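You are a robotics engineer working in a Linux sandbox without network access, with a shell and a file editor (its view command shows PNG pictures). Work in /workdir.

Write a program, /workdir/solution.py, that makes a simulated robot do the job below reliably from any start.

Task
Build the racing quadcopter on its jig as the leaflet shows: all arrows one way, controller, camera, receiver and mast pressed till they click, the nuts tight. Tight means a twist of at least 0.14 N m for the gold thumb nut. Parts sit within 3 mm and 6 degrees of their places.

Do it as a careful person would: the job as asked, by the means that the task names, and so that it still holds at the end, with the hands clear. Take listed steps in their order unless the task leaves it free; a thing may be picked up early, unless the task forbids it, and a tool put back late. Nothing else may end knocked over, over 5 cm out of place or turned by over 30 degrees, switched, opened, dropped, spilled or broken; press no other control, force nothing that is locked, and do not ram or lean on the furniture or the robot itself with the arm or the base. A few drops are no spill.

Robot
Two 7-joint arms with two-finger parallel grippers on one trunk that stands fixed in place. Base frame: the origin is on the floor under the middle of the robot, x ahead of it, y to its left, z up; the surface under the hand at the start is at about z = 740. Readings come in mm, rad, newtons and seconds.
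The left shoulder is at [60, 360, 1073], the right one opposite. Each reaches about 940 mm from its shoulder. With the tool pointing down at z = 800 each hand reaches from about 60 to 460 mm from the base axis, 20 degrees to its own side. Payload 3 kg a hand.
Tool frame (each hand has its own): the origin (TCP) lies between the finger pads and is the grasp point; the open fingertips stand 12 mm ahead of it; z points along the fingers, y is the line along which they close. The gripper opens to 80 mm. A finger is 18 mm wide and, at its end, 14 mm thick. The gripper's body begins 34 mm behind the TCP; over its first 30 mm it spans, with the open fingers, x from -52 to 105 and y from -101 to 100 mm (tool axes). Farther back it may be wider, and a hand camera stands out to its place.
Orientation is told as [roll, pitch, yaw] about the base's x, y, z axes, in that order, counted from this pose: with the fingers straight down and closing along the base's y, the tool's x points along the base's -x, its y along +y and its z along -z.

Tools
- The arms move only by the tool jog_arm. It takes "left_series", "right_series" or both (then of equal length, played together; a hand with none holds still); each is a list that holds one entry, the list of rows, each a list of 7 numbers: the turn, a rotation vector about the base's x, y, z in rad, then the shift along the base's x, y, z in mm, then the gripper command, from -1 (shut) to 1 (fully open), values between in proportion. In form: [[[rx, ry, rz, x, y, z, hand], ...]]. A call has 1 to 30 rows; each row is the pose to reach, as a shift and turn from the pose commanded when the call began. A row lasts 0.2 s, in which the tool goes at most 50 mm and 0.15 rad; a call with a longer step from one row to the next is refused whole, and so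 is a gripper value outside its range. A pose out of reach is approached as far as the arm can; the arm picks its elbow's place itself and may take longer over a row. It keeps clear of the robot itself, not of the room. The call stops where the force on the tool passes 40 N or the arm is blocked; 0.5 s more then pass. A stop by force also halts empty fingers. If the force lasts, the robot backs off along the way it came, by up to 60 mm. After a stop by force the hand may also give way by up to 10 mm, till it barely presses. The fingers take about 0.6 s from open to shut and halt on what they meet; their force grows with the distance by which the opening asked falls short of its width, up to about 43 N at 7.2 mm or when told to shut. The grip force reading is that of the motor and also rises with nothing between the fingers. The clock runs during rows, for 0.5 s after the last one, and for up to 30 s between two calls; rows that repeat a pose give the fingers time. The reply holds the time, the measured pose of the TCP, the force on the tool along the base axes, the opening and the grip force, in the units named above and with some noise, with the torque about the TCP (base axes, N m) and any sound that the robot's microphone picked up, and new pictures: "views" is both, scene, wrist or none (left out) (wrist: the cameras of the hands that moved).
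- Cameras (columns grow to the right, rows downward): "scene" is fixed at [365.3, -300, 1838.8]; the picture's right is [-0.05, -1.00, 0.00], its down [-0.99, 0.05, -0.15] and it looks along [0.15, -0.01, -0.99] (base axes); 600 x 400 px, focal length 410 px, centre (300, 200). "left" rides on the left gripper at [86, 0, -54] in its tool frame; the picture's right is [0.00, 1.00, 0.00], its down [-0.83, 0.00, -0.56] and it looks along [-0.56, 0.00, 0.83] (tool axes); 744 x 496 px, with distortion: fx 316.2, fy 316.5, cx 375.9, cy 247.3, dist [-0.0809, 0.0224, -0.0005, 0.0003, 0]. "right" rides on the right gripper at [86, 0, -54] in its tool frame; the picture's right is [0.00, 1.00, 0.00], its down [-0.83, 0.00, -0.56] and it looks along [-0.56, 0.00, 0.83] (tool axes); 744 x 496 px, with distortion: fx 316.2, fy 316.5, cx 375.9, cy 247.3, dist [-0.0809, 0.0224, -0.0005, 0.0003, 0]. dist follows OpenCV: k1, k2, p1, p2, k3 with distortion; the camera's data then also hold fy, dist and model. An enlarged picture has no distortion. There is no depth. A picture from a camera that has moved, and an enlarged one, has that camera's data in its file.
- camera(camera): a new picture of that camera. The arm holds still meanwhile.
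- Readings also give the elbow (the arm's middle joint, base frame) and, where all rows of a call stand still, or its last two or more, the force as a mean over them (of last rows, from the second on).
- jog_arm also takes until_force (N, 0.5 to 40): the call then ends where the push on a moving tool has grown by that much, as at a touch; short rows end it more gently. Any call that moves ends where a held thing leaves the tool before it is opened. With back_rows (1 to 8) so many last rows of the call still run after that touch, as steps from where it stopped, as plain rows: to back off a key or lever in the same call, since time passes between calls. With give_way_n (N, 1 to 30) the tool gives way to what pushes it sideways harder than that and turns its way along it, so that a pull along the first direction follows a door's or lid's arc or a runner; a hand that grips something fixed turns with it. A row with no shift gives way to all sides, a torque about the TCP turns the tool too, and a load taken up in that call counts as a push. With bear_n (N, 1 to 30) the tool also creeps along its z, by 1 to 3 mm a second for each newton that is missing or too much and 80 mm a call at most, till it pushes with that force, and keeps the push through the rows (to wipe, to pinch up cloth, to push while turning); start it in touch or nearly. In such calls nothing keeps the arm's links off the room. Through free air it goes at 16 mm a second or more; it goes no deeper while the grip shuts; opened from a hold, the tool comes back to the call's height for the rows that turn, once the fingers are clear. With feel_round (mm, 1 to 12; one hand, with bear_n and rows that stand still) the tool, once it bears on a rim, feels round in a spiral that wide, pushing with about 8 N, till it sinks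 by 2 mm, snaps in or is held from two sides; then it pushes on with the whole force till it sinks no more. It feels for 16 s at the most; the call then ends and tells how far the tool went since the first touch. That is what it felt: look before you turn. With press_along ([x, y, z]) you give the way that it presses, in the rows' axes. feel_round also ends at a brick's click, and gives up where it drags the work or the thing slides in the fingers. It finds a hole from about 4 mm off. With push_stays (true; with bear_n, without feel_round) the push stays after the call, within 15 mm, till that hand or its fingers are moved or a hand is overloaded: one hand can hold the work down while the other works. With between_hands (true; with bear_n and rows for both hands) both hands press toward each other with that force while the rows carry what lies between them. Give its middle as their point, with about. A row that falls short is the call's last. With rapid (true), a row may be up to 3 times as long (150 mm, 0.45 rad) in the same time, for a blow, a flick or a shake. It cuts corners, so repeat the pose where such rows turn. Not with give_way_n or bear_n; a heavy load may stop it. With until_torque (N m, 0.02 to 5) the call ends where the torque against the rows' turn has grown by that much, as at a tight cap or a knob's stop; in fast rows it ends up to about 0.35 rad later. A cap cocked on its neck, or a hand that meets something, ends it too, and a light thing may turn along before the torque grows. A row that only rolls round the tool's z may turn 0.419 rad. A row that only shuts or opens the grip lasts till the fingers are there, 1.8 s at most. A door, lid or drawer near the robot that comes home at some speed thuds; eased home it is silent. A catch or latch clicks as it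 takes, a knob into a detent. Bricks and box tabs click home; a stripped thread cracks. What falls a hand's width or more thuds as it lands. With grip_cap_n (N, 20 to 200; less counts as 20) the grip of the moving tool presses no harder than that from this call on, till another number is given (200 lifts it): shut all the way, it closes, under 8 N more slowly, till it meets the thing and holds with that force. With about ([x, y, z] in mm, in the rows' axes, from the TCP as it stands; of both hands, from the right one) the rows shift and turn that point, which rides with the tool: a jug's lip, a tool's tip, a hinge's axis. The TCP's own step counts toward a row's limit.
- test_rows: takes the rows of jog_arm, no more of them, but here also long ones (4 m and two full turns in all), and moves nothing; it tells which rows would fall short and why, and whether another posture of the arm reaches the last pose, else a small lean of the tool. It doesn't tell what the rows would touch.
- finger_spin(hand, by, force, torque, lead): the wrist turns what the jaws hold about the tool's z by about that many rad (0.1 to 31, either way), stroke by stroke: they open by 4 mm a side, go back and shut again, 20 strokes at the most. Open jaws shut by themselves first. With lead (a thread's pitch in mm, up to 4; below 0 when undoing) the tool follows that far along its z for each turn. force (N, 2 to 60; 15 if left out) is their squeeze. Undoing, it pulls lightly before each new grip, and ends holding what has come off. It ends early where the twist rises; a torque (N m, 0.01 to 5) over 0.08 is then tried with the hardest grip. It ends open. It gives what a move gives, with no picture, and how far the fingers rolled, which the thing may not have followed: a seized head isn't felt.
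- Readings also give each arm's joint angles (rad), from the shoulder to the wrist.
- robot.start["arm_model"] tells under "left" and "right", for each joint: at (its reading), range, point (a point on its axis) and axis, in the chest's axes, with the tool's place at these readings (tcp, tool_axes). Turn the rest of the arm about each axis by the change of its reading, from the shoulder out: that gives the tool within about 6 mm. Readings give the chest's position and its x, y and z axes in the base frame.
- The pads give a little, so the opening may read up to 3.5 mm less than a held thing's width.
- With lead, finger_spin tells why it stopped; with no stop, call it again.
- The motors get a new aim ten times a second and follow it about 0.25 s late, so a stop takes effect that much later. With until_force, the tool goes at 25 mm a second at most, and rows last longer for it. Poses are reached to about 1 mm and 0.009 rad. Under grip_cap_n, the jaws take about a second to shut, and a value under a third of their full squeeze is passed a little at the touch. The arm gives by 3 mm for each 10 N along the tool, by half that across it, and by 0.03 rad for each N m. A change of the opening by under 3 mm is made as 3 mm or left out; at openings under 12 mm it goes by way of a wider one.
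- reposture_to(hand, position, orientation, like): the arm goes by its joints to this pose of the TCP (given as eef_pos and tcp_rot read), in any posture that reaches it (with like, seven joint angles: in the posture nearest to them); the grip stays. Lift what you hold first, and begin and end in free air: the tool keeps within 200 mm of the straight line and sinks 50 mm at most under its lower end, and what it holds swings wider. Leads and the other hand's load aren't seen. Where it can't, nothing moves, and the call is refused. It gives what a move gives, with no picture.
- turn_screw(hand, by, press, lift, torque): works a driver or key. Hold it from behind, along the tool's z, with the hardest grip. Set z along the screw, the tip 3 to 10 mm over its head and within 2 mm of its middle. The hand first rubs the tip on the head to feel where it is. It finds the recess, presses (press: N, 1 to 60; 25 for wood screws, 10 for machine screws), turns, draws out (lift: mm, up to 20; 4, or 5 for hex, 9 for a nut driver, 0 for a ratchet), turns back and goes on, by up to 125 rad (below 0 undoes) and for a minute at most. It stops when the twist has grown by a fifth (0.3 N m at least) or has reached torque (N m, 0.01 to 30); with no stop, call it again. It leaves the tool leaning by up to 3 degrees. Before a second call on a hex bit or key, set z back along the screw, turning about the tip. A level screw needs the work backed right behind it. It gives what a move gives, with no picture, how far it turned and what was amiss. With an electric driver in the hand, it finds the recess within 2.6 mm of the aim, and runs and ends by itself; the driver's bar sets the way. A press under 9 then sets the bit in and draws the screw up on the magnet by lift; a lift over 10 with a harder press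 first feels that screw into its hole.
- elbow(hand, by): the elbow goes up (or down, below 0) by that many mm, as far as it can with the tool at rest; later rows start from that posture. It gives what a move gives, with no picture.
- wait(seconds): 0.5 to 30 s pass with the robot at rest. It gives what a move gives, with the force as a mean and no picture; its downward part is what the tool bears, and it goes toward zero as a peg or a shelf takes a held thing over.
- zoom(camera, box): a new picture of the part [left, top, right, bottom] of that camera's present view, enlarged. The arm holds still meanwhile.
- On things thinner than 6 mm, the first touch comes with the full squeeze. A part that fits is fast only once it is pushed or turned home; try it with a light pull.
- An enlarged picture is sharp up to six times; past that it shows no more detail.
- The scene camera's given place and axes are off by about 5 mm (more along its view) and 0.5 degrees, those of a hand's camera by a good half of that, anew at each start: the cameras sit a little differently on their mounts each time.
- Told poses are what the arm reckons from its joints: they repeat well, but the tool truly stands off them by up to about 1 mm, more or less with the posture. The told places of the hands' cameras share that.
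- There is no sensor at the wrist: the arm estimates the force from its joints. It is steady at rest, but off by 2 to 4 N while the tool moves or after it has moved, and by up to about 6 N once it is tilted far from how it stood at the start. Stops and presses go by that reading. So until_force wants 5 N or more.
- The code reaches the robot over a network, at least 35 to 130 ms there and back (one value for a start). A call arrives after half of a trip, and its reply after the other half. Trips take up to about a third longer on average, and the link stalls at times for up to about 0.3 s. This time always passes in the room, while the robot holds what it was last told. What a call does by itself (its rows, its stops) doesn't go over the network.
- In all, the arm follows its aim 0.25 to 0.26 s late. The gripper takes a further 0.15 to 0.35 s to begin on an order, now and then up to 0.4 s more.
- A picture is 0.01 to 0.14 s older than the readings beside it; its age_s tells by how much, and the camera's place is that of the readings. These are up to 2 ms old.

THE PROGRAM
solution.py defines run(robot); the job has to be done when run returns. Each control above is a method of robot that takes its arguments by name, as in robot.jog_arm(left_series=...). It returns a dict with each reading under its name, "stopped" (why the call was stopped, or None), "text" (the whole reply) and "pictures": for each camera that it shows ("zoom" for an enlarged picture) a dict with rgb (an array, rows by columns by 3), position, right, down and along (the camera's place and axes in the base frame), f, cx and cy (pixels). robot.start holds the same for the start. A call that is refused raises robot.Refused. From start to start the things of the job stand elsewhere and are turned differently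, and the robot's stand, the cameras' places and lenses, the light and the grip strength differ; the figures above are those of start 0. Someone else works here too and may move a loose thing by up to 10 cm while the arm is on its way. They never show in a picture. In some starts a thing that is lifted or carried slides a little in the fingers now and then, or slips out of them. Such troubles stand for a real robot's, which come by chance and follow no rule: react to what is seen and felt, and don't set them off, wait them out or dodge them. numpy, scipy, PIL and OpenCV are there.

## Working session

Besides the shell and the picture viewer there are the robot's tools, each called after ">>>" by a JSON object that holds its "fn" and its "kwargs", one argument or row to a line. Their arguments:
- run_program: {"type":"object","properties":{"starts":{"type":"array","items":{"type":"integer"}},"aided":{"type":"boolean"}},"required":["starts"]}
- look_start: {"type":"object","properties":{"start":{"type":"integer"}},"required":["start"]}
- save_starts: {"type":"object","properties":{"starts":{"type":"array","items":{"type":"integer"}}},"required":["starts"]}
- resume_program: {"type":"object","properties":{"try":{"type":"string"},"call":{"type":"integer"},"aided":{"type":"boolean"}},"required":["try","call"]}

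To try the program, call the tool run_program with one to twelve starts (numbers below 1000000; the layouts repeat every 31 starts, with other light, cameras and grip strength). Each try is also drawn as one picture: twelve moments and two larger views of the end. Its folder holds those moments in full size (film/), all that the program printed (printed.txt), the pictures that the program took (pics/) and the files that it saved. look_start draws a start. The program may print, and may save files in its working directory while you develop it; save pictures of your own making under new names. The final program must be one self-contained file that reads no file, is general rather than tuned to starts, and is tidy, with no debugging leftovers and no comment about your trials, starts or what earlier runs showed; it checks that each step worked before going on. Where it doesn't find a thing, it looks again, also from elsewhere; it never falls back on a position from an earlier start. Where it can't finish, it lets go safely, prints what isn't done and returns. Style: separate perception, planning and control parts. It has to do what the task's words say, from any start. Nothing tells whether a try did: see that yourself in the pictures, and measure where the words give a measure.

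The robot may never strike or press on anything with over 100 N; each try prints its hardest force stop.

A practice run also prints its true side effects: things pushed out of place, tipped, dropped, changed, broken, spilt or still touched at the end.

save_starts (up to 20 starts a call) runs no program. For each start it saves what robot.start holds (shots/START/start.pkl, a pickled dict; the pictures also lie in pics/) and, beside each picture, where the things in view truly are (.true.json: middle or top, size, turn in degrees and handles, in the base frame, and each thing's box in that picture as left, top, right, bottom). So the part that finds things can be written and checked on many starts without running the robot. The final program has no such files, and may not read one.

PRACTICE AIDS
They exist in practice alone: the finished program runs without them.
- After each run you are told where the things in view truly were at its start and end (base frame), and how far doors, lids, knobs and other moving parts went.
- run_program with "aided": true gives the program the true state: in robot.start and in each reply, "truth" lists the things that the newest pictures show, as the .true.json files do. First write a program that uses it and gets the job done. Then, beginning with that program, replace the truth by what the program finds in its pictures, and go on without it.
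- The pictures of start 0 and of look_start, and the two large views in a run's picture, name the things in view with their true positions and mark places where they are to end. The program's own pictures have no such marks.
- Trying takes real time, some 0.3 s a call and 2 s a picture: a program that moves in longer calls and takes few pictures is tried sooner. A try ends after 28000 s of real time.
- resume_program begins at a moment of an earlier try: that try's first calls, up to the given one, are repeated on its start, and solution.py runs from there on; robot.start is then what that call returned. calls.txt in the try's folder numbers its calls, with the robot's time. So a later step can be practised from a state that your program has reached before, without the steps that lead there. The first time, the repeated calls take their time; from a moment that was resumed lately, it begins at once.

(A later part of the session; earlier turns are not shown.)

View /workdir/runs/035_start221/film.png

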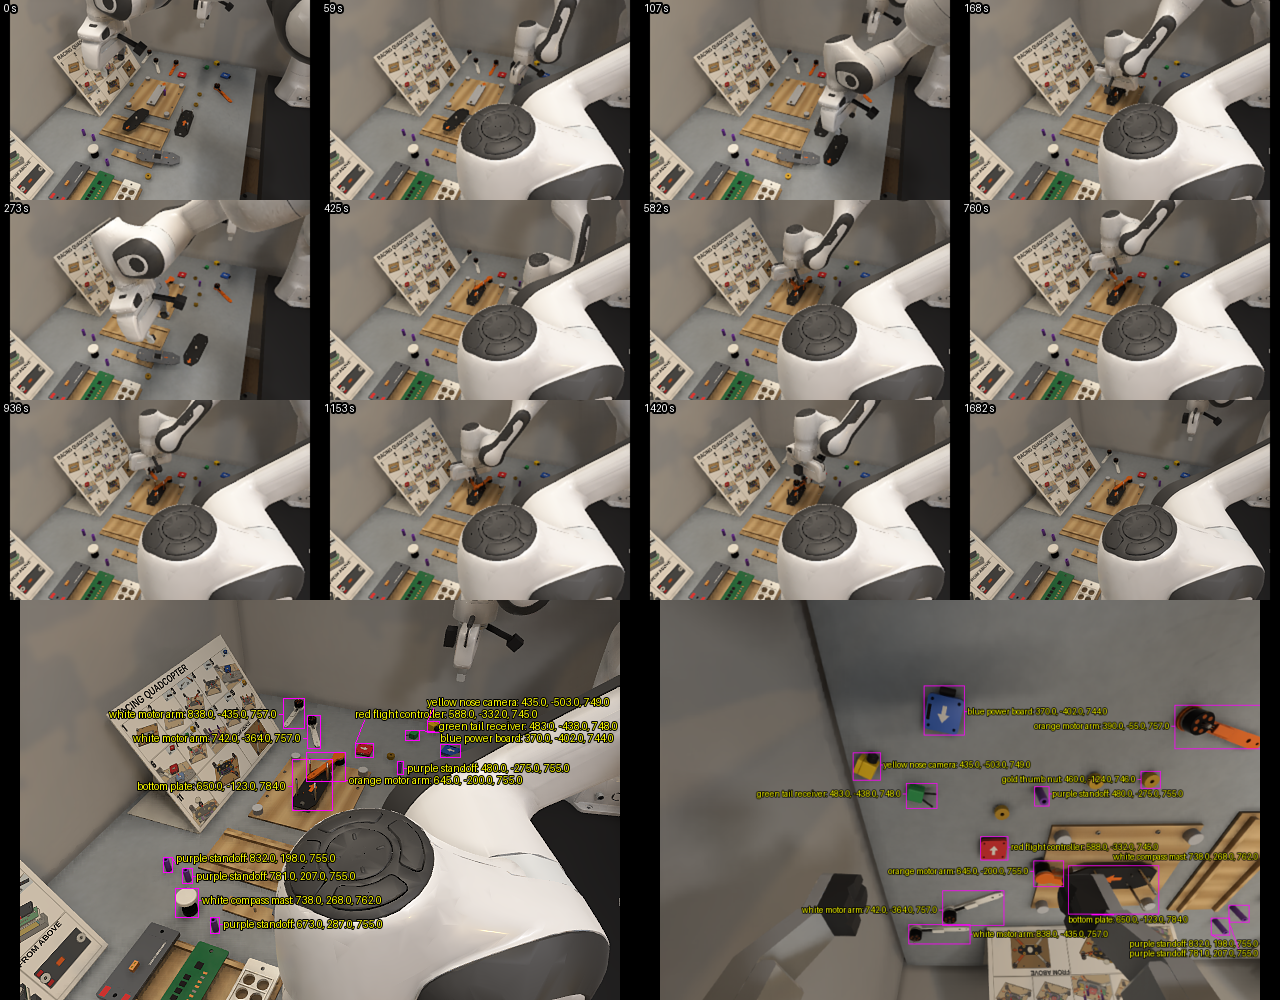

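```bash
cd /workdir; cat src/m_job.py
```

```text
# =====================================================================================
# Control, part 3: handling one part
# =====================================================================================

NUT_TORQUE, NUT_LEAD, SPINS = 0.22, 0.8, 4
NUT_GRIP = 15.5  # how high over a nut's underside the tool stands to spin it
STANDS_PROUD = {None: 2.0, "click": 3.5, "thread": 6.2}  # how high over its seat a part may come to rest, by fastening
NUDGES = (0.0, 0.0, 0.015, -0.015)  # how far the part is turned from where it seems to fit, at each try


class Handler:
    def __init__(self, rig, scout, tactics):
        self.rig, self.scout, self.tactics, self.world = rig, scout, tactics, scout.world

    def approach(self, thing, goal, at_once):
        """Brings a hand to where it sees the part from close by, and returns it; None if there is no way to take it."""
        starts = {side: hand.pose for side, hand in self.rig.hands.items()}
        for side, grasp, _ in itertools.islice(self.tactics.moves(thing, goal, at_once, starts), 6):
            viewpoint = self.rig.planners[side].viewpoint(grasp.pose)
            if self.rig.travel(self.rig.hands[side], viewpoint, grasp.pose):
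                return self.rig.hands[side]
        return None

    def take(self, hand, thing, goal, at_once):
        """Picks up the part in front of the hand. Returns the move that it made, or None if the hand is still empty."""
        if not self.scout.inspect(hand, thing):
            log.say("not there", thing.kind, thing.middle.round())  #dev
            return self.scout.find_again(thing, thing.middle)
        for move in itertools.islice(self.tactics.moves(thing, goal, at_once, {hand.side: hand.pose}), 6):
            above = self.rig.planners[hand.side].hover(move.grasp.pose, FULLY_OPEN, None)
            if self.rig.travel(hand, above, move.grasp.pose):
                log("take", thing.kind, hand.side, "direct" if move.direct else "skew" if move.grasp.pinch.skew else "relay", np.round(move.grasp.pinch.point), round(move.grasp.cost, 2), move.grasp.pose[:3, 3], round(np.arcsin(move.grasp.pose[2, 0]) / DEG), round(heading_of(move.grasp.pose) / DEG), round(hand.arm.stretch(move.grasp.pose)))  #dev
                self.world.misses.append((thing.kind, move.grasp.pinch, thing.middle))
                if self.pinch(hand, thing, move.grasp):
                    self.world.misses.clear()
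                    hand.creep(raised(hand.pose, 12), 4)
                    self.rig.lift_clear(hand, 20)
                    self.scout.measure_load(hand)
                    return move
                hand.go(raised(hand.pose, above[2, 3] - hand.pose[2, 3]))
                return self.scout.take_stock([hand.look()])
        return None

    def pinch(self, hand, thing, grasp):
        """Lowers the fingers round the part and shuts them. Returns whether they hold it."""
        height, pinch = grasp.pose[2, 3], grasp.pinch
        feel = ("plate" in thing.kind
                and finger_rise(self.world, grasp.pose[None], grasp.opening, self.world.others(thing))[0] > -1.5)
        hand.grip(grasp.opening)
        if (hand.touch(raised(grasp.pose, 3), 5, 9, 0)
                or hand.touch(raised(grasp.pose, -4 * feel), 1.0, 5, height + 1.5)):
            if hand.pose[2, 3] > height + 2 + 1.5 * feel:
                log.say("bumped", thing.kind, (hand.pose - grasp.pose)[:3, 3])  #dev
                return False
            hand.creep(raised(hand.pose, 1.1), 2)
        elif feel:
            hand.creep(grasp.pose, 2)
        load = load_of(thing, hand.pose, pinch)
        hand.grip(0.0)
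        log("gripped", hand.width, round(pinch.width, 1))  #dev
        if not (7 if pinch.skew else max(1, pinch.width - 4.5)) < hand.width < pinch.width + 2.5 + 6 * pinch.skew:
            log.say("missed", thing.kind, hand.width)  #dev
            hand.grip(grasp.opening)
            return False
        hand.load, hand.least_width = load, 7 if pinch.skew else max(1, hand.width - 4.5)
        return True

    def let_go(self, hand, thing, opening, pose, doubt):
        hand.load = None
        hand.grip(opening)
        thing.put(pose, doubt)
        hand.creep(raised(hand.pose, 10), 4)
        self.rig.lift_clear(hand)

    def carry(self, hand, plan):
        """Takes the load above the first tool pose of a plan that the arm gets to, and returns the plan's entry.

        An entry is (tool pose, least height above it, anything else, later tool poses).
        The plan is made anew if the part slides.
        """
        for _ in range(4):
            for entry in itertools.islice(plan(), 10):
                above = self.rig.planners[hand.side].hover(entry[0], hand.width + 1.5, hand.load, entry[1])
                if self.rig.travel(hand, above, entry[0], *entry[3:]):
                    break
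            else:
                return None
            hold = hand.load.hold
            if self.scout.measure_load(hand):
                return entry[0], entry[0] @ hold, entry[2]
        return None

    def set_down(self, hand, goal, avoid=()):
        """Puts the load on a free spot of the table."""
        def plan():
            ways = self.tactics.ways_to_be_rid_of(hand.side, hand.load, hand.pose, goal, avoid)
            return ((tool, 10, pose) for tool, pose in ways)

        thing, entry = hand.load.thing, self.carry(hand, plan)
        if entry is None:
            raise Unfinished(f"there is no place to set the {thing.kind} down")
        tool, planned, rest = entry
        log("set down", thing.kind, rest[:3, 3], round(np.arcsin(tool[2, 0]) / DEG), round(heading_of(tool) / DEG))  #dev
        sunk = lowest(thing.shape, planned) - lowest(thing.shape, tool @ hand.load.hold)
        floor = tool[2, 3] + sunk
        if not hand.touch(raised(tool, sunk + 3), 4, 7, 0):
            hand.touch(raised(tool, sunk - 0.4), 1.2, 6, floor + 1.5)
        load = hand.load
        self.let_go(hand, thing, opening_for(load), rest, 2.0)
        if load.pinch.skew:
            self.scout.find_again(thing, thing.middle)

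    def draw_near(self, hand, target):
        """Draws a far part toward the robot with the end of the motor arm in the hand."""
        things = self.world.others(target, hand.load.thing)
        entry = self.carry(hand, lambda: ((stroke.start, 25, stroke.pull, shift(*stroke.pull) @ stroke.start)
                                          for stroke in self.tactics.strokes(target, hand.load, things)))
        if entry:
            _, hoe, pull = entry
            tool = hoe @ inverse(hand.load.hold)
            log("stroke", target.kind, target.middle.round(), pull.round(), round(np.arcsin(hoe[2, 0]) / DEG), round(hand.arm.stretch(tool)))  #dev
            hand.creep(raised(tool, 15), 5)
            if hand.touch(tool, 3, 6, 0):
                tool = raised(tool, hand.pose[2, 3] - tool[2, 3] + 1.5)
            hand.creep(shift(*pull) @ tool, 6, until_force=12)
            target.put(shift(*(hand.pose - tool)[:2, 3]) @ target.pose, 10.0)
            hand.creep(shift(*-6 * unit(pull) + 12 * UP) @ hand.pose, 4)
        self.set_down(hand, self.tactics.last_seat(hand.load.thing), [target])
        if entry:
            self.scout.find_again(target, target.middle)

    def line_up(self, hand, seat, tool):
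        """Measures the load and the build in one picture from just over the pins. Returns the tool's pose to seat."""
        shape = hand.load.thing.shape
        hand.creep(raised(tool, seat.entry + 6), 5, until_force=9)
        hand.hold_still()
        corners, home = shape.corners * 1.15, self.world.jig.pose @ seat.pose
        view = hand.look(np.vstack([apply(hand.pose @ hand.load.hold, corners), apply(home, corners),
                                    apply(home, box(-35, 35, -35, 35, 0, 0))]))
        self.scout.measure_load(hand, view)
        home = build_fit(self.world, view.behind([(shape, hand.pose @ hand.load.hold)])).pose @ seat.pose
        if seat.kind in ROUND:
            home = home @ turn(z=wrap(heading_of(hand.pose) - heading_of(home @ inverse(hand.load.hold))))
        return home @ inverse(hand.load.hold)

    def lower(self, hand, seat, tool, feel):
        """Lowers the load over its pins, feeling round for them if allowed. Returns whether it went down."""
        proud = tool[2, 3] + STANDS_PROUD[seat.fastening]
        for height in (4.0, 2.2, 0.8):
            hand.creep(raised(tool, seat.entry + height), 3)
        hand.sounds = ""
        if not hand.touch(raised(tool, seat.entry - 4), 1.0, 6, proud):
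            hand.touch(raised(tool, -2.5), 3, 9, proud)
        elif feel and hand.pose[2, 3] > proud:
            hand.jog(np.zeros((2, 6)), bear_n=9, feel_round=3)
            log.say("felt", seat.kind, (hand.pose - tool)[:3, 3], hand.stopped)  #dev
            if norm((hand.pose - tool)[:2, 3]) > 4.5:  # it slid off beside the pins
                return False
            tool[:2, 3] = hand.pose[:2, 3]
        log("  down", step_between(tool, hand.pose) * [1, 1, 1, 57, 57, 57], hand.force)  #dev
        return hand.pose[2, 3] < proud

    def press_home(self, hand, tool):
        """Presses the load, harder each time, and returns whether it clicked."""
        for force in (27, 31, 34):
            if not hand.sounds:
                hand.creep(raised(tool, -14), 1.5, until_force=force)
                log("  pressed", step_between(tool, hand.pose) * [1, 1, 1, 57, 57, 57], hand.force, hand.sounds)  #dev
        return bool(hand.sounds)

    def tighten(self, hand, opening, home):
        """Lets the nut go on its stud, centres the fingers on it and runs it down. Returns whether it stayed on.

        The hand never lifts a nut that it has spun, as the whole build would come along.
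        """
        load, hand.load = hand.load, None
        x, y, height = (hand.pose @ load.hold)[:3, 3]
        tool = flat(x, y, height + NUT_GRIP, heading_of(hand.pose)) @ TOOL_DOWN
        for _ in range(3):
            hand.grip(opening)
            hand.creep(tool, 3)
            hand.grip(0.0)
            log("  nut", hand.width, hand.pose[:3, 3] - home[:3, 3])  #dev
            if abs(hand.width - load.pinch.width) > 3.5:
                return False
            for _ in range(SPINS):
                hand.use("finger_spin", by=25, force=15, torque=NUT_TORQUE, lead=NUT_LEAD)
                log("  spun", hand.pose[:3, 3] - home[:3, 3], hand.stopped)  #dev
                if hand.stopped:
                    break
            if SPINS < 3: return True  #dev
            if "torque asked for" in (hand.stopped or ""):
                return True
            log.say("not tight", hand.stopped)  #dev
            tool[2, 3] = np.clip(hand.pose[2, 3], home[2, 3] + NUT_GRIP, height + NUT_GRIP)
        print("A nut may not be tight.")
        return True

    def leave_on_seat(self, hand, seat, opening):
        """Lets go of a part that has gone down its pins, and makes sure that it sits there."""
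        thing, home = hand.load.thing, self.world.jig.pose @ seat.pose
        seated = seat.fastening != "thread" or self.tighten(hand, opening, home)
        self.let_go(hand, thing, opening, home, 0.0)
        if seated and (seat.fastening or self.scout.finds_seated(hand, seat)):
            thing.seat = seat
            log("SEATED", seat.kind)  #dev
        else:
            log.say("not seated", seat.kind)  #dev
            self.scout.find_again(thing, thing.middle)

    def fit(self, hand, seat):
        """Brings the load over its pins, lowers it onto them and makes it fast; if that fails, sets it aside."""
        world, thing, planner = self.world, hand.load.thing, self.rig.planners[hand.side]
        for tool, opening in itertools.islice(self.tactics.seat_poses(seat, hand.load, hand.pose), 6):
            above = planner.hover(raised(tool, seat.entry), hand.width + 1.5, hand.load)
            if self.rig.travel(hand, above, tool):
                break
        else:
            return self.set_down(hand, seat)
        home = world.jig.pose @ seat.pose
        for number, nudge in enumerate(NUDGES):
            tool = moved(self.line_up(hand, seat, tool), [0, 0, 0, 0, 0, nudge])
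            seated = shift(*(home - tool @ hand.load.hold)[:3, 3]) @ tool
            if hand.load.pinch.skew or hand_rise(world, seated[None], opening, world.others(thing))[0] > 2:
                log.say("slid too far", seat.kind)  #dev
                break
            if self.lower(hand, seat, tool, number > 0) and (seat.fastening != "click" or self.press_home(hand, tool)):
                return self.leave_on_seat(hand, seat, opening)
            log.say("no entry", seat.kind, round(hand.pose[2, 3] - tool[2, 3], 1))  #dev
            hand.creep(raised(hand.pose, tool[2, 3] + seat.entry + 4 - hand.pose[2, 3]), 4)
        self.rig.lift_clear(hand, 10)
        return self.set_down(hand, seat)


# =====================================================================================
# Control, part 4: the order of work
# =====================================================================================

TABLE_LEVEL = 740.0  # roughly; the jig's pictures tell it better


class Job:
    def __init__(self, robot):
        self.world = World(TABLE_LEVEL)
        log.world = self.world  #dev
        self.rig = Rig(robot, self.world)
        self.scout, self.tactics = Scout(self.rig, self.world), Tactics(self.world, self.rig.planners)
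        self.handler = Handler(self.rig, self.scout, self.tactics)
        self.tidied = Counter()

    def advance(self, thing, goal, at_once, waiting=()):
        """One step toward using a part for its goal or, if not at once, toward having it ready on a free spot.

        Waiting are the parts for whose sake this is done. Returns whether there was anything that could be done.
        """
        cover = [other for other in self.world.loose() if other not in (thing, *waiting) and other.lies_on(thing)]
        hand = None if cover else self.handler.approach(thing, goal, at_once)
        if hand is None:
            return self.make_way(thing, cover, (*waiting, thing))
        place = thing.middle
        try:
            move = self.handler.take(hand, thing, goal, at_once)
            if move and move.direct:
                (self.handler.draw_near if isinstance(goal, Thing) else self.handler.fit)(hand, goal)
            elif move:
                self.handler.set_down(hand, goal, waiting)
        except Dropped:
            log.say("dropped", thing.kind, hand.pose[:3, 3].round())  #dev
            hand.load = None
            self.scout.find_again(thing, np.r_[hand.pose[:2, 3], self.world.level])
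        if "plate" in thing.kind and self.scout.missing_kinds():
            self.scout.take_stock(self.scout.look_at(place))
        return True

    def move_aside(self, blockers, waiting):
        return any(self.advance(other, self.tactics.last_seat(other), False, waiting)
                   for other in sorted(blockers or [], key=lambda other: other.middle[0]) if other not in waiting)

    def make_way(self, thing, cover, waiting):
        """One step toward getting at a part: moves another aside, looks again, or draws it nearer with a motor arm."""
        tactics, hoes = self.tactics, [hoe for hoe in self.world.loose(*HOES) if hoe not in waiting]
        log("blocked", thing.kind, thing.middle.round(), [other.kind for other in waiting])  #dev
        if len(waiting) > 4:
            return False
        if self.move_aside(cover or tactics.pinch_blockers(thing), waiting):
            return True
        if thing.doubt > SECOND_LOOK:
            self.scout.review(thing)
            return True
        blockers = tactics.stroke_blockers(thing) if hoes and not cover else None
        log("  stroke blockers", blockers and [other.kind for other in blockers])  #dev
        if blockers is None:
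            return False
        if self.move_aside(blockers, waiting):
            return True
        if np.isinf(tactics.least_stroke_cost(thing)):
            return False
        start = self.rig.hands[tactics.nearest_side(thing)].pose
        hoes.sort(key=lambda hoe: norm(hoe.middle - thing.middle) + 500 * tactics.awkward(hoe)
                  - 1000 * any(tactics.direct_moves(hoe, thing, start)))
        return any(self.advance(hoe, thing, True, waiting) for hoe in hoes)

    def tidy(self, seat):
        """Moves those parts to free spots that lie on the jig, or that would be hard to take at their turn."""
        stuck = []
        while True:
            things = [thing for thing in self.world.loose()
                      if thing not in stuck and self.tidied[thing.kind] < 6 + 3 * KIT[thing.kind]
                      and (thing.reaches_over(self.world.jig) and thing.kind != seat.kind
                           or self.tactics.awkward(thing))]
            if not things:
                return
            thing = min(things, key=lambda thing: thing.middle[0])
            log("tidy", thing.kind, thing.middle.round())  #dev
            if self.advance(thing, self.tactics.last_seat(thing), False):
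                self.tidied[thing.kind] += 1
            else:
                stuck.append(thing)

    def fill(self, seat):
        home, tried = (self.world.jig.pose @ seat.pose)[:3, 3], Counter()
        for _ in range(16):
            self.tidy(seat)
            if not self.world.loose(seat.kind):
                self.scout.search(seat.kind)
            if not self.world.loose(seat.kind):
                raise Unfinished(f"no {seat.kind} is to be seen")
            things = self.world.loose(seat.kind)
            things.sort(key=lambda thing: norm(thing.middle - home) + 60 * tried[thing])
            tried[things[0]] += 1
            if not any(self.advance(thing, seat, True) for thing in things):
                raise Unfinished(f"the {seat.kind} cannot be reached")
            if self.world.occupant(seat):
                return
        raise Unfinished(f"the {seat.kind} does not go onto its place")

    def withdraw(self):
        """Lowers whatever a hand still holds until it meets something, lets go, and parks the hand."""
        hand = self.rig.working
        if hand and hand.load:
            load, hand.load = hand.load, None
            hand.touch(raised(hand.pose, self.world.level - hand.pose[2, 3]), 6, 6, 0)
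            hand.grip(opening_for(load))
        with contextlib.suppress(Unfinished):
            self.rig.park()


def run(robot):
    job = Job(robot)
    try:
        job.scout.survey()
        for seat in SEATS[:LIMIT]:
            job.fill(seat)
    except Unfinished as trouble:
        print(f"Stopped: {trouble}. Not fitted: {', '.join(seat.kind for seat in job.world.open_seats())}.")
    job.withdraw()
```

```bash
cd /workdir; cat src/l_rig.py src/k_hand.py; cat tmp/pm.py; cat dev.py
```

```text
# =====================================================================================
# Control, part 2: moving the arms about, and looking for things
# =====================================================================================

STATIONS = {  # for each round of looking: the camera's place from the jig, how steeply it looks down, and its turn
    "right": [[(-220, -230, 80, 0), (30, -240, 65, 0), (10, 0, 65, 0), (-220, 30, 80, 0)],
              [(-280, -120, 88, 0), (-100, -240, 75, -35), (90, -230, 58, -20), (-90, 60, 75, 20)]],
    "left": [[(-220, 390, 80, 0), (-110, 220, 68, 0), (10, 400, 65, 0)],
             [(-270, 280, 88, 0), (-100, 430, 75, -25), (70, 330, 58, 0)]]}


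class Unfinished(Exception):
    """The job cannot go on."""


class Rig:
    """The two arms. One works while the other one is parked, and an empty hand travels open."""

    def __init__(self, robot, world):
        self.hands = {side: Hand(robot, side) for side in PARKS}
        left, right = (hand.arm for hand in self.hands.values())
        self.planners = {"left": Planner(world, left, right), "right": Planner(world, right, left)}
        self.working, self.knocks = self.hands["left"], 0

    def lift_clear(self, hand, least=0.0):
        planner = self.planners[hand.side]
        widths = [hand.width] if hand.load else [hand.width, (hand.width + FULLY_OPEN) / 2, FULLY_OPEN]
        heights = [planner.hover(hand.pose, width, hand.load, least)[2, 3] - hand.pose[2, 3] for width in widths]
        if max(heights) > 0.5:
            hand.go(raised(hand.pose, max(heights)))

    def travel(self, hand, *poses):
        """Takes the hand to the first pose, in free air, in a stance that suits the rest. Returns whether it did."""
        if self.working not in (None, hand):
            self.park()
        self.working = hand
        self.lift_clear(hand)
        if not hand.load and hand.opening < FULLY_OPEN:
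            hand.grip(FULLY_OPEN)
        stops = self.planners[hand.side].route(hand.pose, hand.joints, poses, hand.width, hand.load)
        stopped = stops and any(hand.swing(*stop) for stop in stops)
        if stopped or not stops:  #dev
            log.say("travel", hand.side, stopped and hand.stopped or stopped or "no route", hand.pose[:3, 3].round(), poses[0][:3, 3].round())  #dev
        if stopped:
            self.knocks += "force" in (hand.stopped or "")
            hand.hold_still(3)
            hand.go(raised(hand.pose, 15))
            if self.knocks > 3:
                raise Unfinished("something that cannot be made out is in the hand's way")
        return bool(stops) and not stopped

    def park(self):
        hand = self.working
        for _ in range(3):
            if self.working is None or self.travel(hand, PARKS[hand.side]):
                self.working = None
                return
            hand.go(raised(hand.pose, 40))
        raise Unfinished(f"the {hand.side} arm finds no way back")


class Scout:
    """Takes pictures, and keeps the world up to date with them."""

    def __init__(self, rig, world):
        self.rig, self.world = rig, world

    def look_from(self, hand, place, elevation, yaw=0.0, leeway=180):
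        """A picture from that place of the camera, or from so much nearer; None if the hand cannot get there."""
        planner, back = self.rig.planners[hand.side], unit((hand.arm.shoulder - place) * [1, 1, 0])
        pose = turn(z=yaw) @ turn(y=elevation + np.arcsin((TOOL_DOWN @ hand.mount)[2, 2])) @ TOOL_DOWN
        for distance in range(0, leeway + 1, 20):
            pose[:3, 3] = place + distance * back - pose[:3, :3] @ hand.mount[:3, 3]
            if hand.arm.stretch(pose) < EASY_STRETCH and planner.reaches(pose):
                if planner.headroom([pose], FULLY_OPEN, None)[0] < 0 and self.rig.travel(hand, pose):
                    hand.hold_still()
                    return hand.look()
        return None

    def look_at(self, place, count=2):
        """Up to so many pictures of a place on the table, from different sides."""
        views, bearings = [], []
        tall = [thing for thing in self.world.things
                if thing.high[2] > place[2] + 35 and norm((thing.middle - place)[:2]) > thing.shape.radius / 2]
        for hand in sorted(self.rig.hands.values(),
                           key=lambda hand: norm((place - hand.arm.shoulder)[:2]) - 150 * (hand is self.rig.working)):
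            ahead = np.arctan2(*(place - hand.arm.shoulder)[1::-1])
            for elevation, aside in itertools.product((68, 56, 44), (-20, 20, 0, -50, 50)):
                bearing = ahead + aside * DEG
                eye = place - apply(turn(z=bearing) @ turn(y=elevation * DEG), (250, 0, 0))
                hidden = any(thing.hides(place + 15 * UP, eye) for thing in tall)
                if len(views) < count and not hidden and all(abs(bearing - other) > 0.3 for other in bearings):
                    view = self.look_from(hand, eye, elevation * DEG, bearing, 0)
                    views, bearings = (views + [view], bearings + [bearing]) if view else (views, bearings)
            if views:
                break
        return views

    def tour(self, hand, number):
        """Pictures of the hand's side of the table, each with the tool's pose."""
        shots = []
        for x, y, elevation, yaw in STATIONS[hand.side][number]:
            view = self.look_from(hand, self.world.jig.middle + [x, y, 330], elevation * DEG, yaw * DEG)
            shots += [(hand.pose, view)] if view else []
        return shots

    def find_jig(self):
        world, hand, views = self.world, self.rig.hands["right"], []
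        ahead = hand.arm.shoulder * [1, 1, 0] + [440, 140, world.level + 340]
        world.jig = Thing("jig", shift(*ahead[:2] + [150, 0], world.level), 1.0)
        for y in (0, 170, -130):
            views += filter(None, [self.look_from(hand, ahead + [0, y, 0], 65 * DEG)])
            entry = find_wooden("jig", views, world.level, world.jig.middle)
            log("jig", entry.pose[:3, 3], entry.score)  #dev
            if entry.score > 0.55:
                world.jig.put(entry.pose, 1.0)
                return world.things.append(world.jig)
        raise Unfinished("the jig is not to be seen")

    def survey(self):
        """Finds the jig, sets the cameras right by it and by the fingers, and then finds everything else."""
        world, hands, shots, finger_views = self.world, list(self.rig.hands.values()), [], []
        self.find_jig()
        for number, hand in enumerate(hands):
            own = self.tour(hand, 0)
            finger_views.append(mount_from_fingers(hand.look(apply(hand.pose, FINGERS.corners * 1.1)), hand.pose))
            hand.mount, hand.neutral = finger_views[-1].camera, table_colour([view.rgb for _, view in own])
            shots += [(number, tool, view) for tool, view in own]
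        views = [view for _, _, view in shots]

        def remount():
            for number, tool, view in shots:
                view.camera, view.neutral, view.mask = tool @ hands[number].mount, hands[number].neutral, None

        remount()
        pose = find_wooden("jig", views, world.level, world.jig.middle).pose
        (hands[0].mount, hands[1].mount), pose = calibrate([hand.mount for hand in hands], finger_views, shots, pose)
        world.jig.put(flat(*pose[:3, 3], yaw_of(pose)), 0.3)
        world.level = pose[2, 3]
        remount()
        find_everything(world, views)
        log("missing", KIT - Counter(thing.kind for thing in world.things), [(t.kind, t.middle.round()) for t in world.things if t.kind not in KIT], world.walls)  #dev
        for kind in self.missing_kinds():
            self.follow_hints(kind, 1)
        if self.missing_kinds():
            self.look_around(1)
        log.dump(world)  #dev

    def missing_kinds(self):
        return [kind for kind in SEARCH_ORDER if self.world.missing(kind)]

    def look_around(self, number):
        hands = sorted(self.rig.hands.values(), key=lambda hand: hand is not self.rig.working)
        self.take_stock([view for hand in hands for _, view in self.tour(hand, number)])

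    def follow_hints(self, kind, wanted):
        """Takes a closer look at doubtful finds of a kind, as long as so many of it are missing."""
        for _ in range(3):
            hints = [hint for hint in self.world.hints if hint.kind == kind]
            hint = max(hints, key=lambda hint: hint.score, default=None)
            if hint and self.world.missing(kind) >= wanted:
                self.take_stock(self.look_at(apply(hint.pose, SHAPES[kind].middle)))
                self.world.hints = [other for other in self.world.hints
                                    if norm(other.pose[:3, 3] - hint.pose[:3, 3]) > 40]

    def search(self, kind, near=None):
        """Looks for a part until one more of its kind is known: round the place given, at doubtful finds, all over."""
        missing = self.world.missing(kind)
        if near is not None:
            under = [thing for thing in self.world.fixed() if thing.kind != "leaflet"]
            top = self.world.heights(near[None, :2], ROOMY, under)
            self.take_stock(self.look_at(np.r_[near[:2], min(top[0], self.world.level + 70)], 3))
        for number in (1, 0):
            self.follow_hints(kind, missing)
            if self.world.missing(kind) >= missing:
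                self.look_around(number)
        self.follow_hints(kind, missing)

    def take_stock(self, views):
        """Forgets the parts that are no longer where they were, and looks for all that are missing."""
        gone = [thing for thing in self.world.loose() if missed_in(views, thing, self.world)]
        self.world.things = self.world.others(*gone)
        log("stock", "gone", [thing.kind for thing in gone], "missing", self.missing_kinds())  #dev
        find_parts(self.world, views, self.missing_kinds(), tumbled=True)

    def find_again(self, thing, near):
        log("find again", thing.kind, near.round())  #dev
        self.world.things = self.world.others(thing)
        self.search(thing.kind, near)

    def review(self, thing):
        """Finds a part afresh from several sides; what was known stands if that neither shows nor rules it out."""
        world, missing, views = self.world, self.world.missing(thing.kind), self.look_at(thing.middle, 3)
        ruled_out = missed_in(views, thing, world)
        world.things.remove(thing)
        find_parts(world, views, [thing.kind], tumbled=True)
        log("review", thing.kind, ruled_out, world.missing(thing.kind) > missing)  #dev
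        if world.missing(thing.kind) > missing and not ruled_out:
            world.things.append(Thing(thing.kind, thing.pose, SECOND_LOOK))

    def inspect(self, hand, thing):
        """Measures a part, and those beside it, from close by. Returns whether it is still there."""
        hand.hold_still()
        view = hand.look(np.vstack([thing.middle + box(-38, 38, -38, 38, 0, 0),
                                    apply(thing.pose, thing.shape.corners * 1.15)]))
        pose, score = close_fit(self.world, thing, view)
        log("inspect", thing.kind, round(score, 2), step_between(thing.pose, pose) * [1, 1, 1, 57, 57, 57])  #dev
        if score < SURE:
            return False
        thing.put(pose, 0.4)
        for other in self.world.loose():
            if other is not thing and other.kind == thing.kind and overlap(thing.kind, pose, other.kind, other.pose):
                self.world.things.remove(other)
            elif other.doubt > 1 and norm(other.middle - thing.middle) < 60 + other.shape.radius:
                if view.sees(apply(other.pose, other.shape.points)).mean() > 0.7:
                    other_pose, score = close_fit(self.world, other, view)
                    if score > SURE + 0.1:
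                        other.put(other_pose, 0.8)
        return True

    def measure_load(self, hand, view=None):
        """Measures how the part lies in the fingers, and returns whether that is much as it was thought to be.

        A part that cannot be made out counts as held askew.
        """
        load = hand.load
        if load.pinch.skew:
            return True
        view = view or hand.look(apply(hand.pose @ load.hold, load.thing.shape.corners * 1.3))
        measured, score = held_fit(view, hand.pose, load)
        hand.load = measured if score > 0.4 else load._replace(pinch=load.pinch._replace(skew=True))
        points = part_points(load.thing.kind)
        return norm(apply(hand.load.hold, points) - apply(load.hold, points)).max() < 3 + load.thing.shape.radius / 25

    def finds_seated(self, hand, seat):
        """Whether a part shows on its seat, from where the hand is or else from farther off."""
        home = self.world.jig.pose @ seat.pose
        hand.hold_still()
        view = hand.look(apply(home, np.vstack([SHAPES[seat.kind].corners * 1.15, box(-35, 35, -35, 35, 0, 0)])))
        return is_seated(self.world, seat, view) or any(
            is_seated(self.world, seat, view) for view in self.look_at(apply(home, SHAPES[seat.kind].middle)))
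# =====================================================================================
# Control, part 1: an arm with its gripper and camera
# =====================================================================================

GRIP_CAP = 60.0  # above the full squeeze; it only makes the fingers shut more gently


def camera_pose(picture):
    pose = shift(*picture["position"])
    axes = np.array([picture["right"], picture["down"], picture["along"]]).T
    pose[:3, :3] = Rotation.from_matrix(axes).as_matrix()
    return pose


class Dropped(Exception):
    """The part has left the fingers."""


class Hand:
    """Moves count from the measured pose, so that each one also makes up for what the one before fell short."""

    def __init__(self, robot, side):
        self.robot, self.side, self.arm = robot, side, Arm(robot.start, side)
        self.opening, self.load, self.least_width, self.sounds = FULLY_OPEN, None, 0.0, ""
        self.read(robot.start)
        picture = robot.start["pictures"][side]
        self.mount = inverse(self.pose) @ camera_pose(picture)
        self.lens, self.neutral = View(picture, np.eye(4)), table_colour([picture["rgb"]])

    def read(self, reply):
        def reading(name):
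            return np.array(reply[f"{self.side}_{name}"], float)

        self.pose = np.eye(4)
        self.pose[:3, :3] = Rotation.from_euler("xyz", reading("tcp_rot")).as_matrix() @ TOOL_DOWN[:3, :3]
        self.pose[:3, 3] = reading("eef_pos")
        self.joints, self.width = reading("joint angles"), float(reading("width"))
        self.force = reading("force")  #dev
        self.stopped, self.sounds = reply["stopped"], self.sounds + str(reply.get("heard") or "")
        log.reply(self, reply)  #dev
        if self.load and self.width < self.least_width:
            raise Dropped

    def use(self, tool, **arguments):
        self.read(getattr(self.robot, tool)(hand=self.side, **arguments))

    def jog(self, steps, **options):
        """One call with these steps (a shift, then a turn) from the present aim. Returns why it stopped, or None."""
        grip = float(np.clip(2 * self.opening / FULLY_OPEN - 1, -1, 1))
        rows = [[float(number) for number in (*step[3:], *step[:3], grip)] for step in steps]
        log.call(self, rows, options)  #dev
        self.read(self.robot.jog_arm(**{f"{self.side}_series": [rows]}, **options))
        return self.stopped

    def follow(self, poses, **options):
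        """Goes through the poses. Returns why it did not get to the last one, or None."""
        poses = list(poses)
        while poses:
            poses = subdivided(self.pose, poses[0]) + poses[1:]
            steps = [step_between(self.pose, pose) for pose in poses[:30]]
            steps = list(itertools.takewhile(lambda step: norm(step[3:]) < 2.9, steps))
            if self.jog(steps, **options):
                return self.stopped
            miss, poses = step_between(self.pose, poses[len(steps) - 1]), poses[len(steps):]
            if norm(miss[:3]) > 15 or norm(miss[3:]) > 0.12:
                return "the arm fell short"
        return None

    def swing(self, pose, joints):
        """Goes by the joints to a pose and posture. Returns why it stopped, or None.

        With a load it goes in stages, as the arm would choose another posture to keep that from tilting on a long way.
        """
        stages = 1 + int(np.abs(joints - self.joints).max() / 1.0) * bool(self.load)
        way = np.linspace(self.joints, joints, stages + 1)[1:]
        return next(filter(None, map(self.reposture, [*self.arm.forward(way)[0][:-1], pose], way)), None)

    def reposture(self, pose, joints):
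        orientation = Rotation.from_matrix((pose @ TOOL_DOWN)[:3, :3]).as_euler("xyz")
        try:
            log.call(self, [np.r_[pose[:3, 3], joints]], "swing")  #dev
            self.use("reposture_to", position=pose[:3, 3].tolist(), orientation=orientation.tolist(),
                     like=joints.tolist())
        except self.robot.Refused:
            log.say("refused", self.side, self.pose[:3, 3].round(), pose[:3, 3].round())  #dev
            way = np.linspace(self.joints, joints, 3 + int(np.abs(joints - self.joints).max() / 0.06))
            return self.follow([*self.arm.forward(way[1:-1])[0], pose])
        return self.stopped or ("the arm fell short" if norm((pose - self.pose)[:3, 3]) > 15 else None)

    def go(self, pose, **options):
        return self.follow(leg(self.pose, pose), **options)

    def creep(self, pose, stride, **options):
        """Goes straight to the pose in rows of about that length."""
        step = step_between(self.pose, pose)
        count = int(np.clip(np.ceil(max(norm(step[:3]) / stride, norm(step[3:]) / 0.05)), 1, 30))
        return self.jog([step * (k + 1) / count for k in range(count)], **options)

    def hold_still(self, rows=1):
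        self.jog(np.zeros((rows, 6)))

    def touch(self, pose, stride, force, near):
        """Creeps toward the pose till the hand meets something, and returns whether it did.

        The force reading wanders, so a stop that is not near the height expected counts only if it comes twice.
        """
        for _ in range(4):
            height = self.pose[2, 3]
            if not self.creep(pose, stride, until_force=force):
                return False
            if self.pose[2, 3] < near or self.pose[2, 3] > height - 0.4:
                break
        return True

    def grip(self, opening):
        """Moves the fingers; a stop by force halts them, so the order is then given again."""
        self.opening = opening
        for _ in range(3):
            if not self.jog(np.zeros((1, 6)), grip_cap_n=GRIP_CAP):
                break

    def look(self, around=None):
        """A picture; enlarged to show these points, if any are given."""
        camera = self.pose @ self.mount
        if around is None:
            picture = self.robot.camera(camera=self.side)["pictures"][self.side]
        else:
            pixels = np.clip(self.lens.pixels(apply(inverse(camera), around)), 0, self.lens.size)
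            share = np.clip((np.ptp(pixels, axis=0) / self.lens.size).max(), 1 / 6, 0.999)
            half = share * self.lens.size / 2
            middle = np.clip((pixels.min(0) + pixels.max(0)) / 2, half, self.lens.size - half)
            edges = np.r_[middle - half, middle + half].tolist()
            picture = self.robot.zoom(camera=self.side, box=edges)["pictures"]["zoom"]
        view = View(picture, camera, [(hand_shape(round(self.width)), self.pose)], self.neutral)
        log.view(self, view, picture)  #dev
        return view
import sys,cv2,numpy as np,glob
run=sys.argv[1]; ims=[]
for n in sys.argv[2:]:
    f=glob.glob(f'/workdir/runs/{run}/pics/{int(n):03d}_*.png')[0]
    im=cv2.resize(cv2.imread(f),(620,413)); cv2.putText(im,n,(5,22),0,0.8,(0,255,255),2); ims.append(im)
while len(ims)%3: ims.append(np.zeros_like(ims[0]))
cv2.imwrite('/workdir/tmp/o.png',np.vstack([np.hstack(ims[i:i+3]) for i in range(0,len(ims),3)]))
import glob,pickle,time,sys
sys.path.insert(0,'/workdir')
for f_ in sorted(glob.glob('/workdir/src/[a-y]_*.py')): exec(compile(open(f_).read(),f_,'exec'))
np.set_printoptions(suppress=True,precision=2,linewidth=170)
import devlog; log=devlog.Log(); LIMIT=99
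cv2.setNumThreads(1)
def inject(first,last,p=1.0,near=130):
    """drop each of the parts for seats first..last once, near the build"""
    import os
    rng=np.random.default_rng(int(os.getcwd().split('start')[-1])+int(os.getcwd().split('runs/')[-1][:3])); done=set(); plain=Hand.reposture
    def reposture(h,pose,joints):
        w=log.world; k=20-len(w.open_seats())
        if h.load and first<=k<=last and k not in done and h.load.thing.kind==SEATS[k].kind and norm((pose[:3,3]-w.jig.middle)[:2])<near:
            way=np.linspace(h.joints,joints,30); P=h.arm.forward(way)[0]; ok=np.flatnonzero(norm((P[:,:3,3]-w.jig.middle)[:,:2])<near)
            done.add(k)
            if len(ok) and rng.random()<p:
                i=rng.choice(ok); plain(h,P[i],way[i]); load,h.load=h.load,None; h.grip(min(80,load.pinch.width+14)); h.hold_still(3); log.say('inject',load.thing.kind,h.pose[:3,3].round()); raise Dropped
        return plain(h,pose,joints)
    Hand.reposture=reposture
_Job=Job
class Proxy:
    def __init__(s,r): s.r=r
    def __getattr__(s,k):
        a=getattr(s.r,k)
        if k not in('camera','zoom'): return a
        def f(**kw):
            x=a(**kw); log.seen=x.get('truth'); return x
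        return f
Job=lambda robot:_Job(Proxy(robot))
```

```bash
cd /workdir; python3 - <<'E'
import glob,os,re
calls=[l.split() for l in open('runs/035_start221/calls.txt')]
pc=[c for c in calls if c[3] in('camera','zoom')]
fs=sorted(glob.glob('runs/035_start221/pics/*.png'),key=lambda f:int(os.path.basename(f).split('_')[0]))
print(len(pc),len(fs))
fs=[f for f in fs if not os.path.basename(f).startswith('000')]
for c,f in list(zip(pc,fs))[:90]: print(c[0],c[1],c[3],os.path.basename(f),end=' | ')
E
cat devlog.py
```

```text
162 165
4 5.0 camera 004_right.png | 8 10.2 camera 009_left.png | 11 14.2 camera 013_left.png | 14 16.4 camera 016_left.png | 15 16.5 zoom 017_zoom.png | 19 22.5 camera 022_right.png | 22 25.7 camera 026_right.png | 25 27.9 camera 029_right.png | 28 31.0 camera 033_right.png | 29 31.1 zoom 034_zoom.png | 32 47.7 zoom 038_zoom.png | 40 56.0 zoom 047_zoom.png | 43 58.9 zoom 051_zoom.png | 53 71.3 zoom 063_zoom.png | 62 80.7 zoom 073_zoom.png | 74 105.1 camera 089_left.png | 77 107.5 camera 093_left.png | 80 109.6 camera 096_left.png | 84 117.5 zoom 101_zoom.png | 92 125.8 zoom 110_zoom.png | 95 129.9 zoom 114_zoom.png | 105 142.2 zoom 126_zoom.png | 114 152.3 zoom 136_zoom.png | 119 157.2 zoom 141_zoom.png | 128 166.4 zoom 151_zoom.png | 133 171.5 zoom 157_zoom.png | 141 179.7 zoom 166_zoom.png | 146 185.6 camera 171_right.png | 149 188.1 camera 175_right.png | 152 190.2 camera 178_right.png | 155 199.5 camera 182_right.png | 158 202.0 camera 185_right.png | 161 209.7 camera 189_right.png | 164 213.6 camera 192_right.png | 167 216.7 camera 195_right.png | 170 219.2 camera 198_right.png | 174 225.6 camera 203_left.png | 177 227.9 camera 206_left.png | 180 230.7 camera 209_left.png | 184 248.4 camera 214_right.png | 187 250.8 camera 217_right.png | 190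 258.5 camera 221_right.png | 193 261.7 camera 224_right.png | 196 265.4 camera 227_right.png | 199 268.5 camera 230_right.png | 203 273.6 camera 235_left.png | 206 277.6 camera 238_left.png | 209 279.8 camera 241_left.png | 213 295.8 camera 246_right.png | 216 298.2 camera 249_right.png | 219 306.4 zoom 252_zoom.png | 222 309.4 camera 256_right.png | 225 311.8 camera 259_right.png | 228 313.8 camera 262_right.png | 231 323.0 zoom 265_zoom.png | 239 331.0 zoom 274_zoom.png | 244 336.1 zoom 279_zoom.png | 254 350.0 zoom 290_zoom.png | 264 364.1 zoom 301_zoom.png | 274 378.1 zoom 311_zoom.png | 286 396.2 zoom 324_zoom.png | 294 409.7 zoom 333_zoom.png | 303 418.9 zoom 342_zoom.png | 311 427.3 zoom 351_zoom.png | 320 440.0 zoom 360_zoom.png | 330 453.9 zoom 371_zoom.png | 340 468.0 zoom 381_zoom.png | 351 483.4 zoom 393_zoom.png | 363 501.2 zoom 406_zoom.png | 371 514.8 zoom 414_zoom.png | 380 523.7 zoom 423_zoom.png | 388 532.0 zoom 432_zoom.png | 397 544.8 zoom 441_zoom.png | 407 558.6 zoom 452_zoom.png | 417 572.6 zoom 462_zoom.png | 427 586.7 zoom 473_zoom.png | 439 604.8 zoom 485_zoom.png | 447 618.3 zoom 494_zoom.png | 455 626.7 zoom 502_zoom.png | 463 635.4 zoom 510_zoom.png | 472 648.0 zoom 520_zoom.png | 482 662.0 zoom 530_zoom.png | 492 676.0 zoom 540_zoom.png | 502 690.2 zoom 551_zoom.png | 510 702.7 zoom 559_zoom.png | 518 711.3 zoom 567_zoom.png | 526 719.6 zoom 575_zoom.png | 535 732.3 zoom 585_zoom.png | 545 746.3 zoom 595_zoom.png | 555 760.4 zoom 606_zoom.png | import pickle, time, numpy as np
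class Log:
    def __init__(s): s.f=open('log.txt','w'); s.c=open('calls_log.txt','w'); s.t=0; s.n=0; s.calls=0; s.truth=None; s.t0=time.time(); s.keep=False; s.seen={}
    def __call__(s,*a):
        line=f'{s.t:6.1f} '+' '.join(map(str,a)); print(line,file=s.f,flush=True); print(line,file=s.c,flush=True)
    def say(s,*a): s(*a); print(f'{s.t:.0f}',*a)
    def call(s,hand,rows,options):
        print(f'   jog {hand.side} n={len(rows)} last={np.round(rows[-1],2)} {options}',file=s.c)
    def reply(s,hand,reply):
        s.t=reply['t']; s.truth=reply.get('truth')
        extra=[l for l in reply['text'].split('\n') if not l.startswith(('t:','left_','right_','chest')) and 'joints allow' not in l and not l.startswith('stops so far')]
        print(f'   -> {s.t:.1f} {hand.side[0]} {hand.pose[:3,3].round(2)} F{hand.force} w{hand.width} q{hand.joints[[2,6]]}',(reply['stopped'] or '').split('; the comm')[0],[e for e in extra if e and e!=reply['stopped']] or '',{k:v for k,v in reply.items() if 'allow' not in k and '_mean' not in k and not k.startswith(('stop','the ')) and k not in('stopped','text','t','pictures','truth','arm_model') and not k.startswith(('chest',)) and k.split('_',1)[-1] not in('eef_pos','tcp_rot','force','wrist_torque','width','finger_force','joint angles','elbow')} or '',file=s.c,flush=True)
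    def view(s,hand,view,picture):
        s.n+=1; w=s.world
        pickle.dump(dict(pic={k:v for k,v in picture.items() if k!='rgb'},rgb=__import__('cv2').imencode('.png',view.rgb)[1],camera=view.camera,tool=hand.pose,width=hand.width,side=hand.side,neutral=hand.neutral,t=s.t,truth=s.seen,
            things=[(t.kind,t.pose,t.doubt,bool(t.seat)) for t in w.things],level=w.level,walls=w.walls,load=hand.load and (hand.load.thing.kind,hand.load.hold)),open(f'v{s.n:03d}.pkl','wb'))
        print(f'   view {s.n}',file=s.c); print(f'   view {s.n}',file=s.f)
    def dump(s,w):
        pickle.dump(dict(things=[(t.kind,t.pose,t.doubt) for t in w.things],level=w.level,walls=w.walls,clutter=w.clutter,truth=s.truth),open('world.pkl','wb'))
```

```bash
cd /workdir; python3 tmp/pm.py 035_start221 141 151 157 166 171 175 246 252 265 274 279 290
```

```text
(no output)
```

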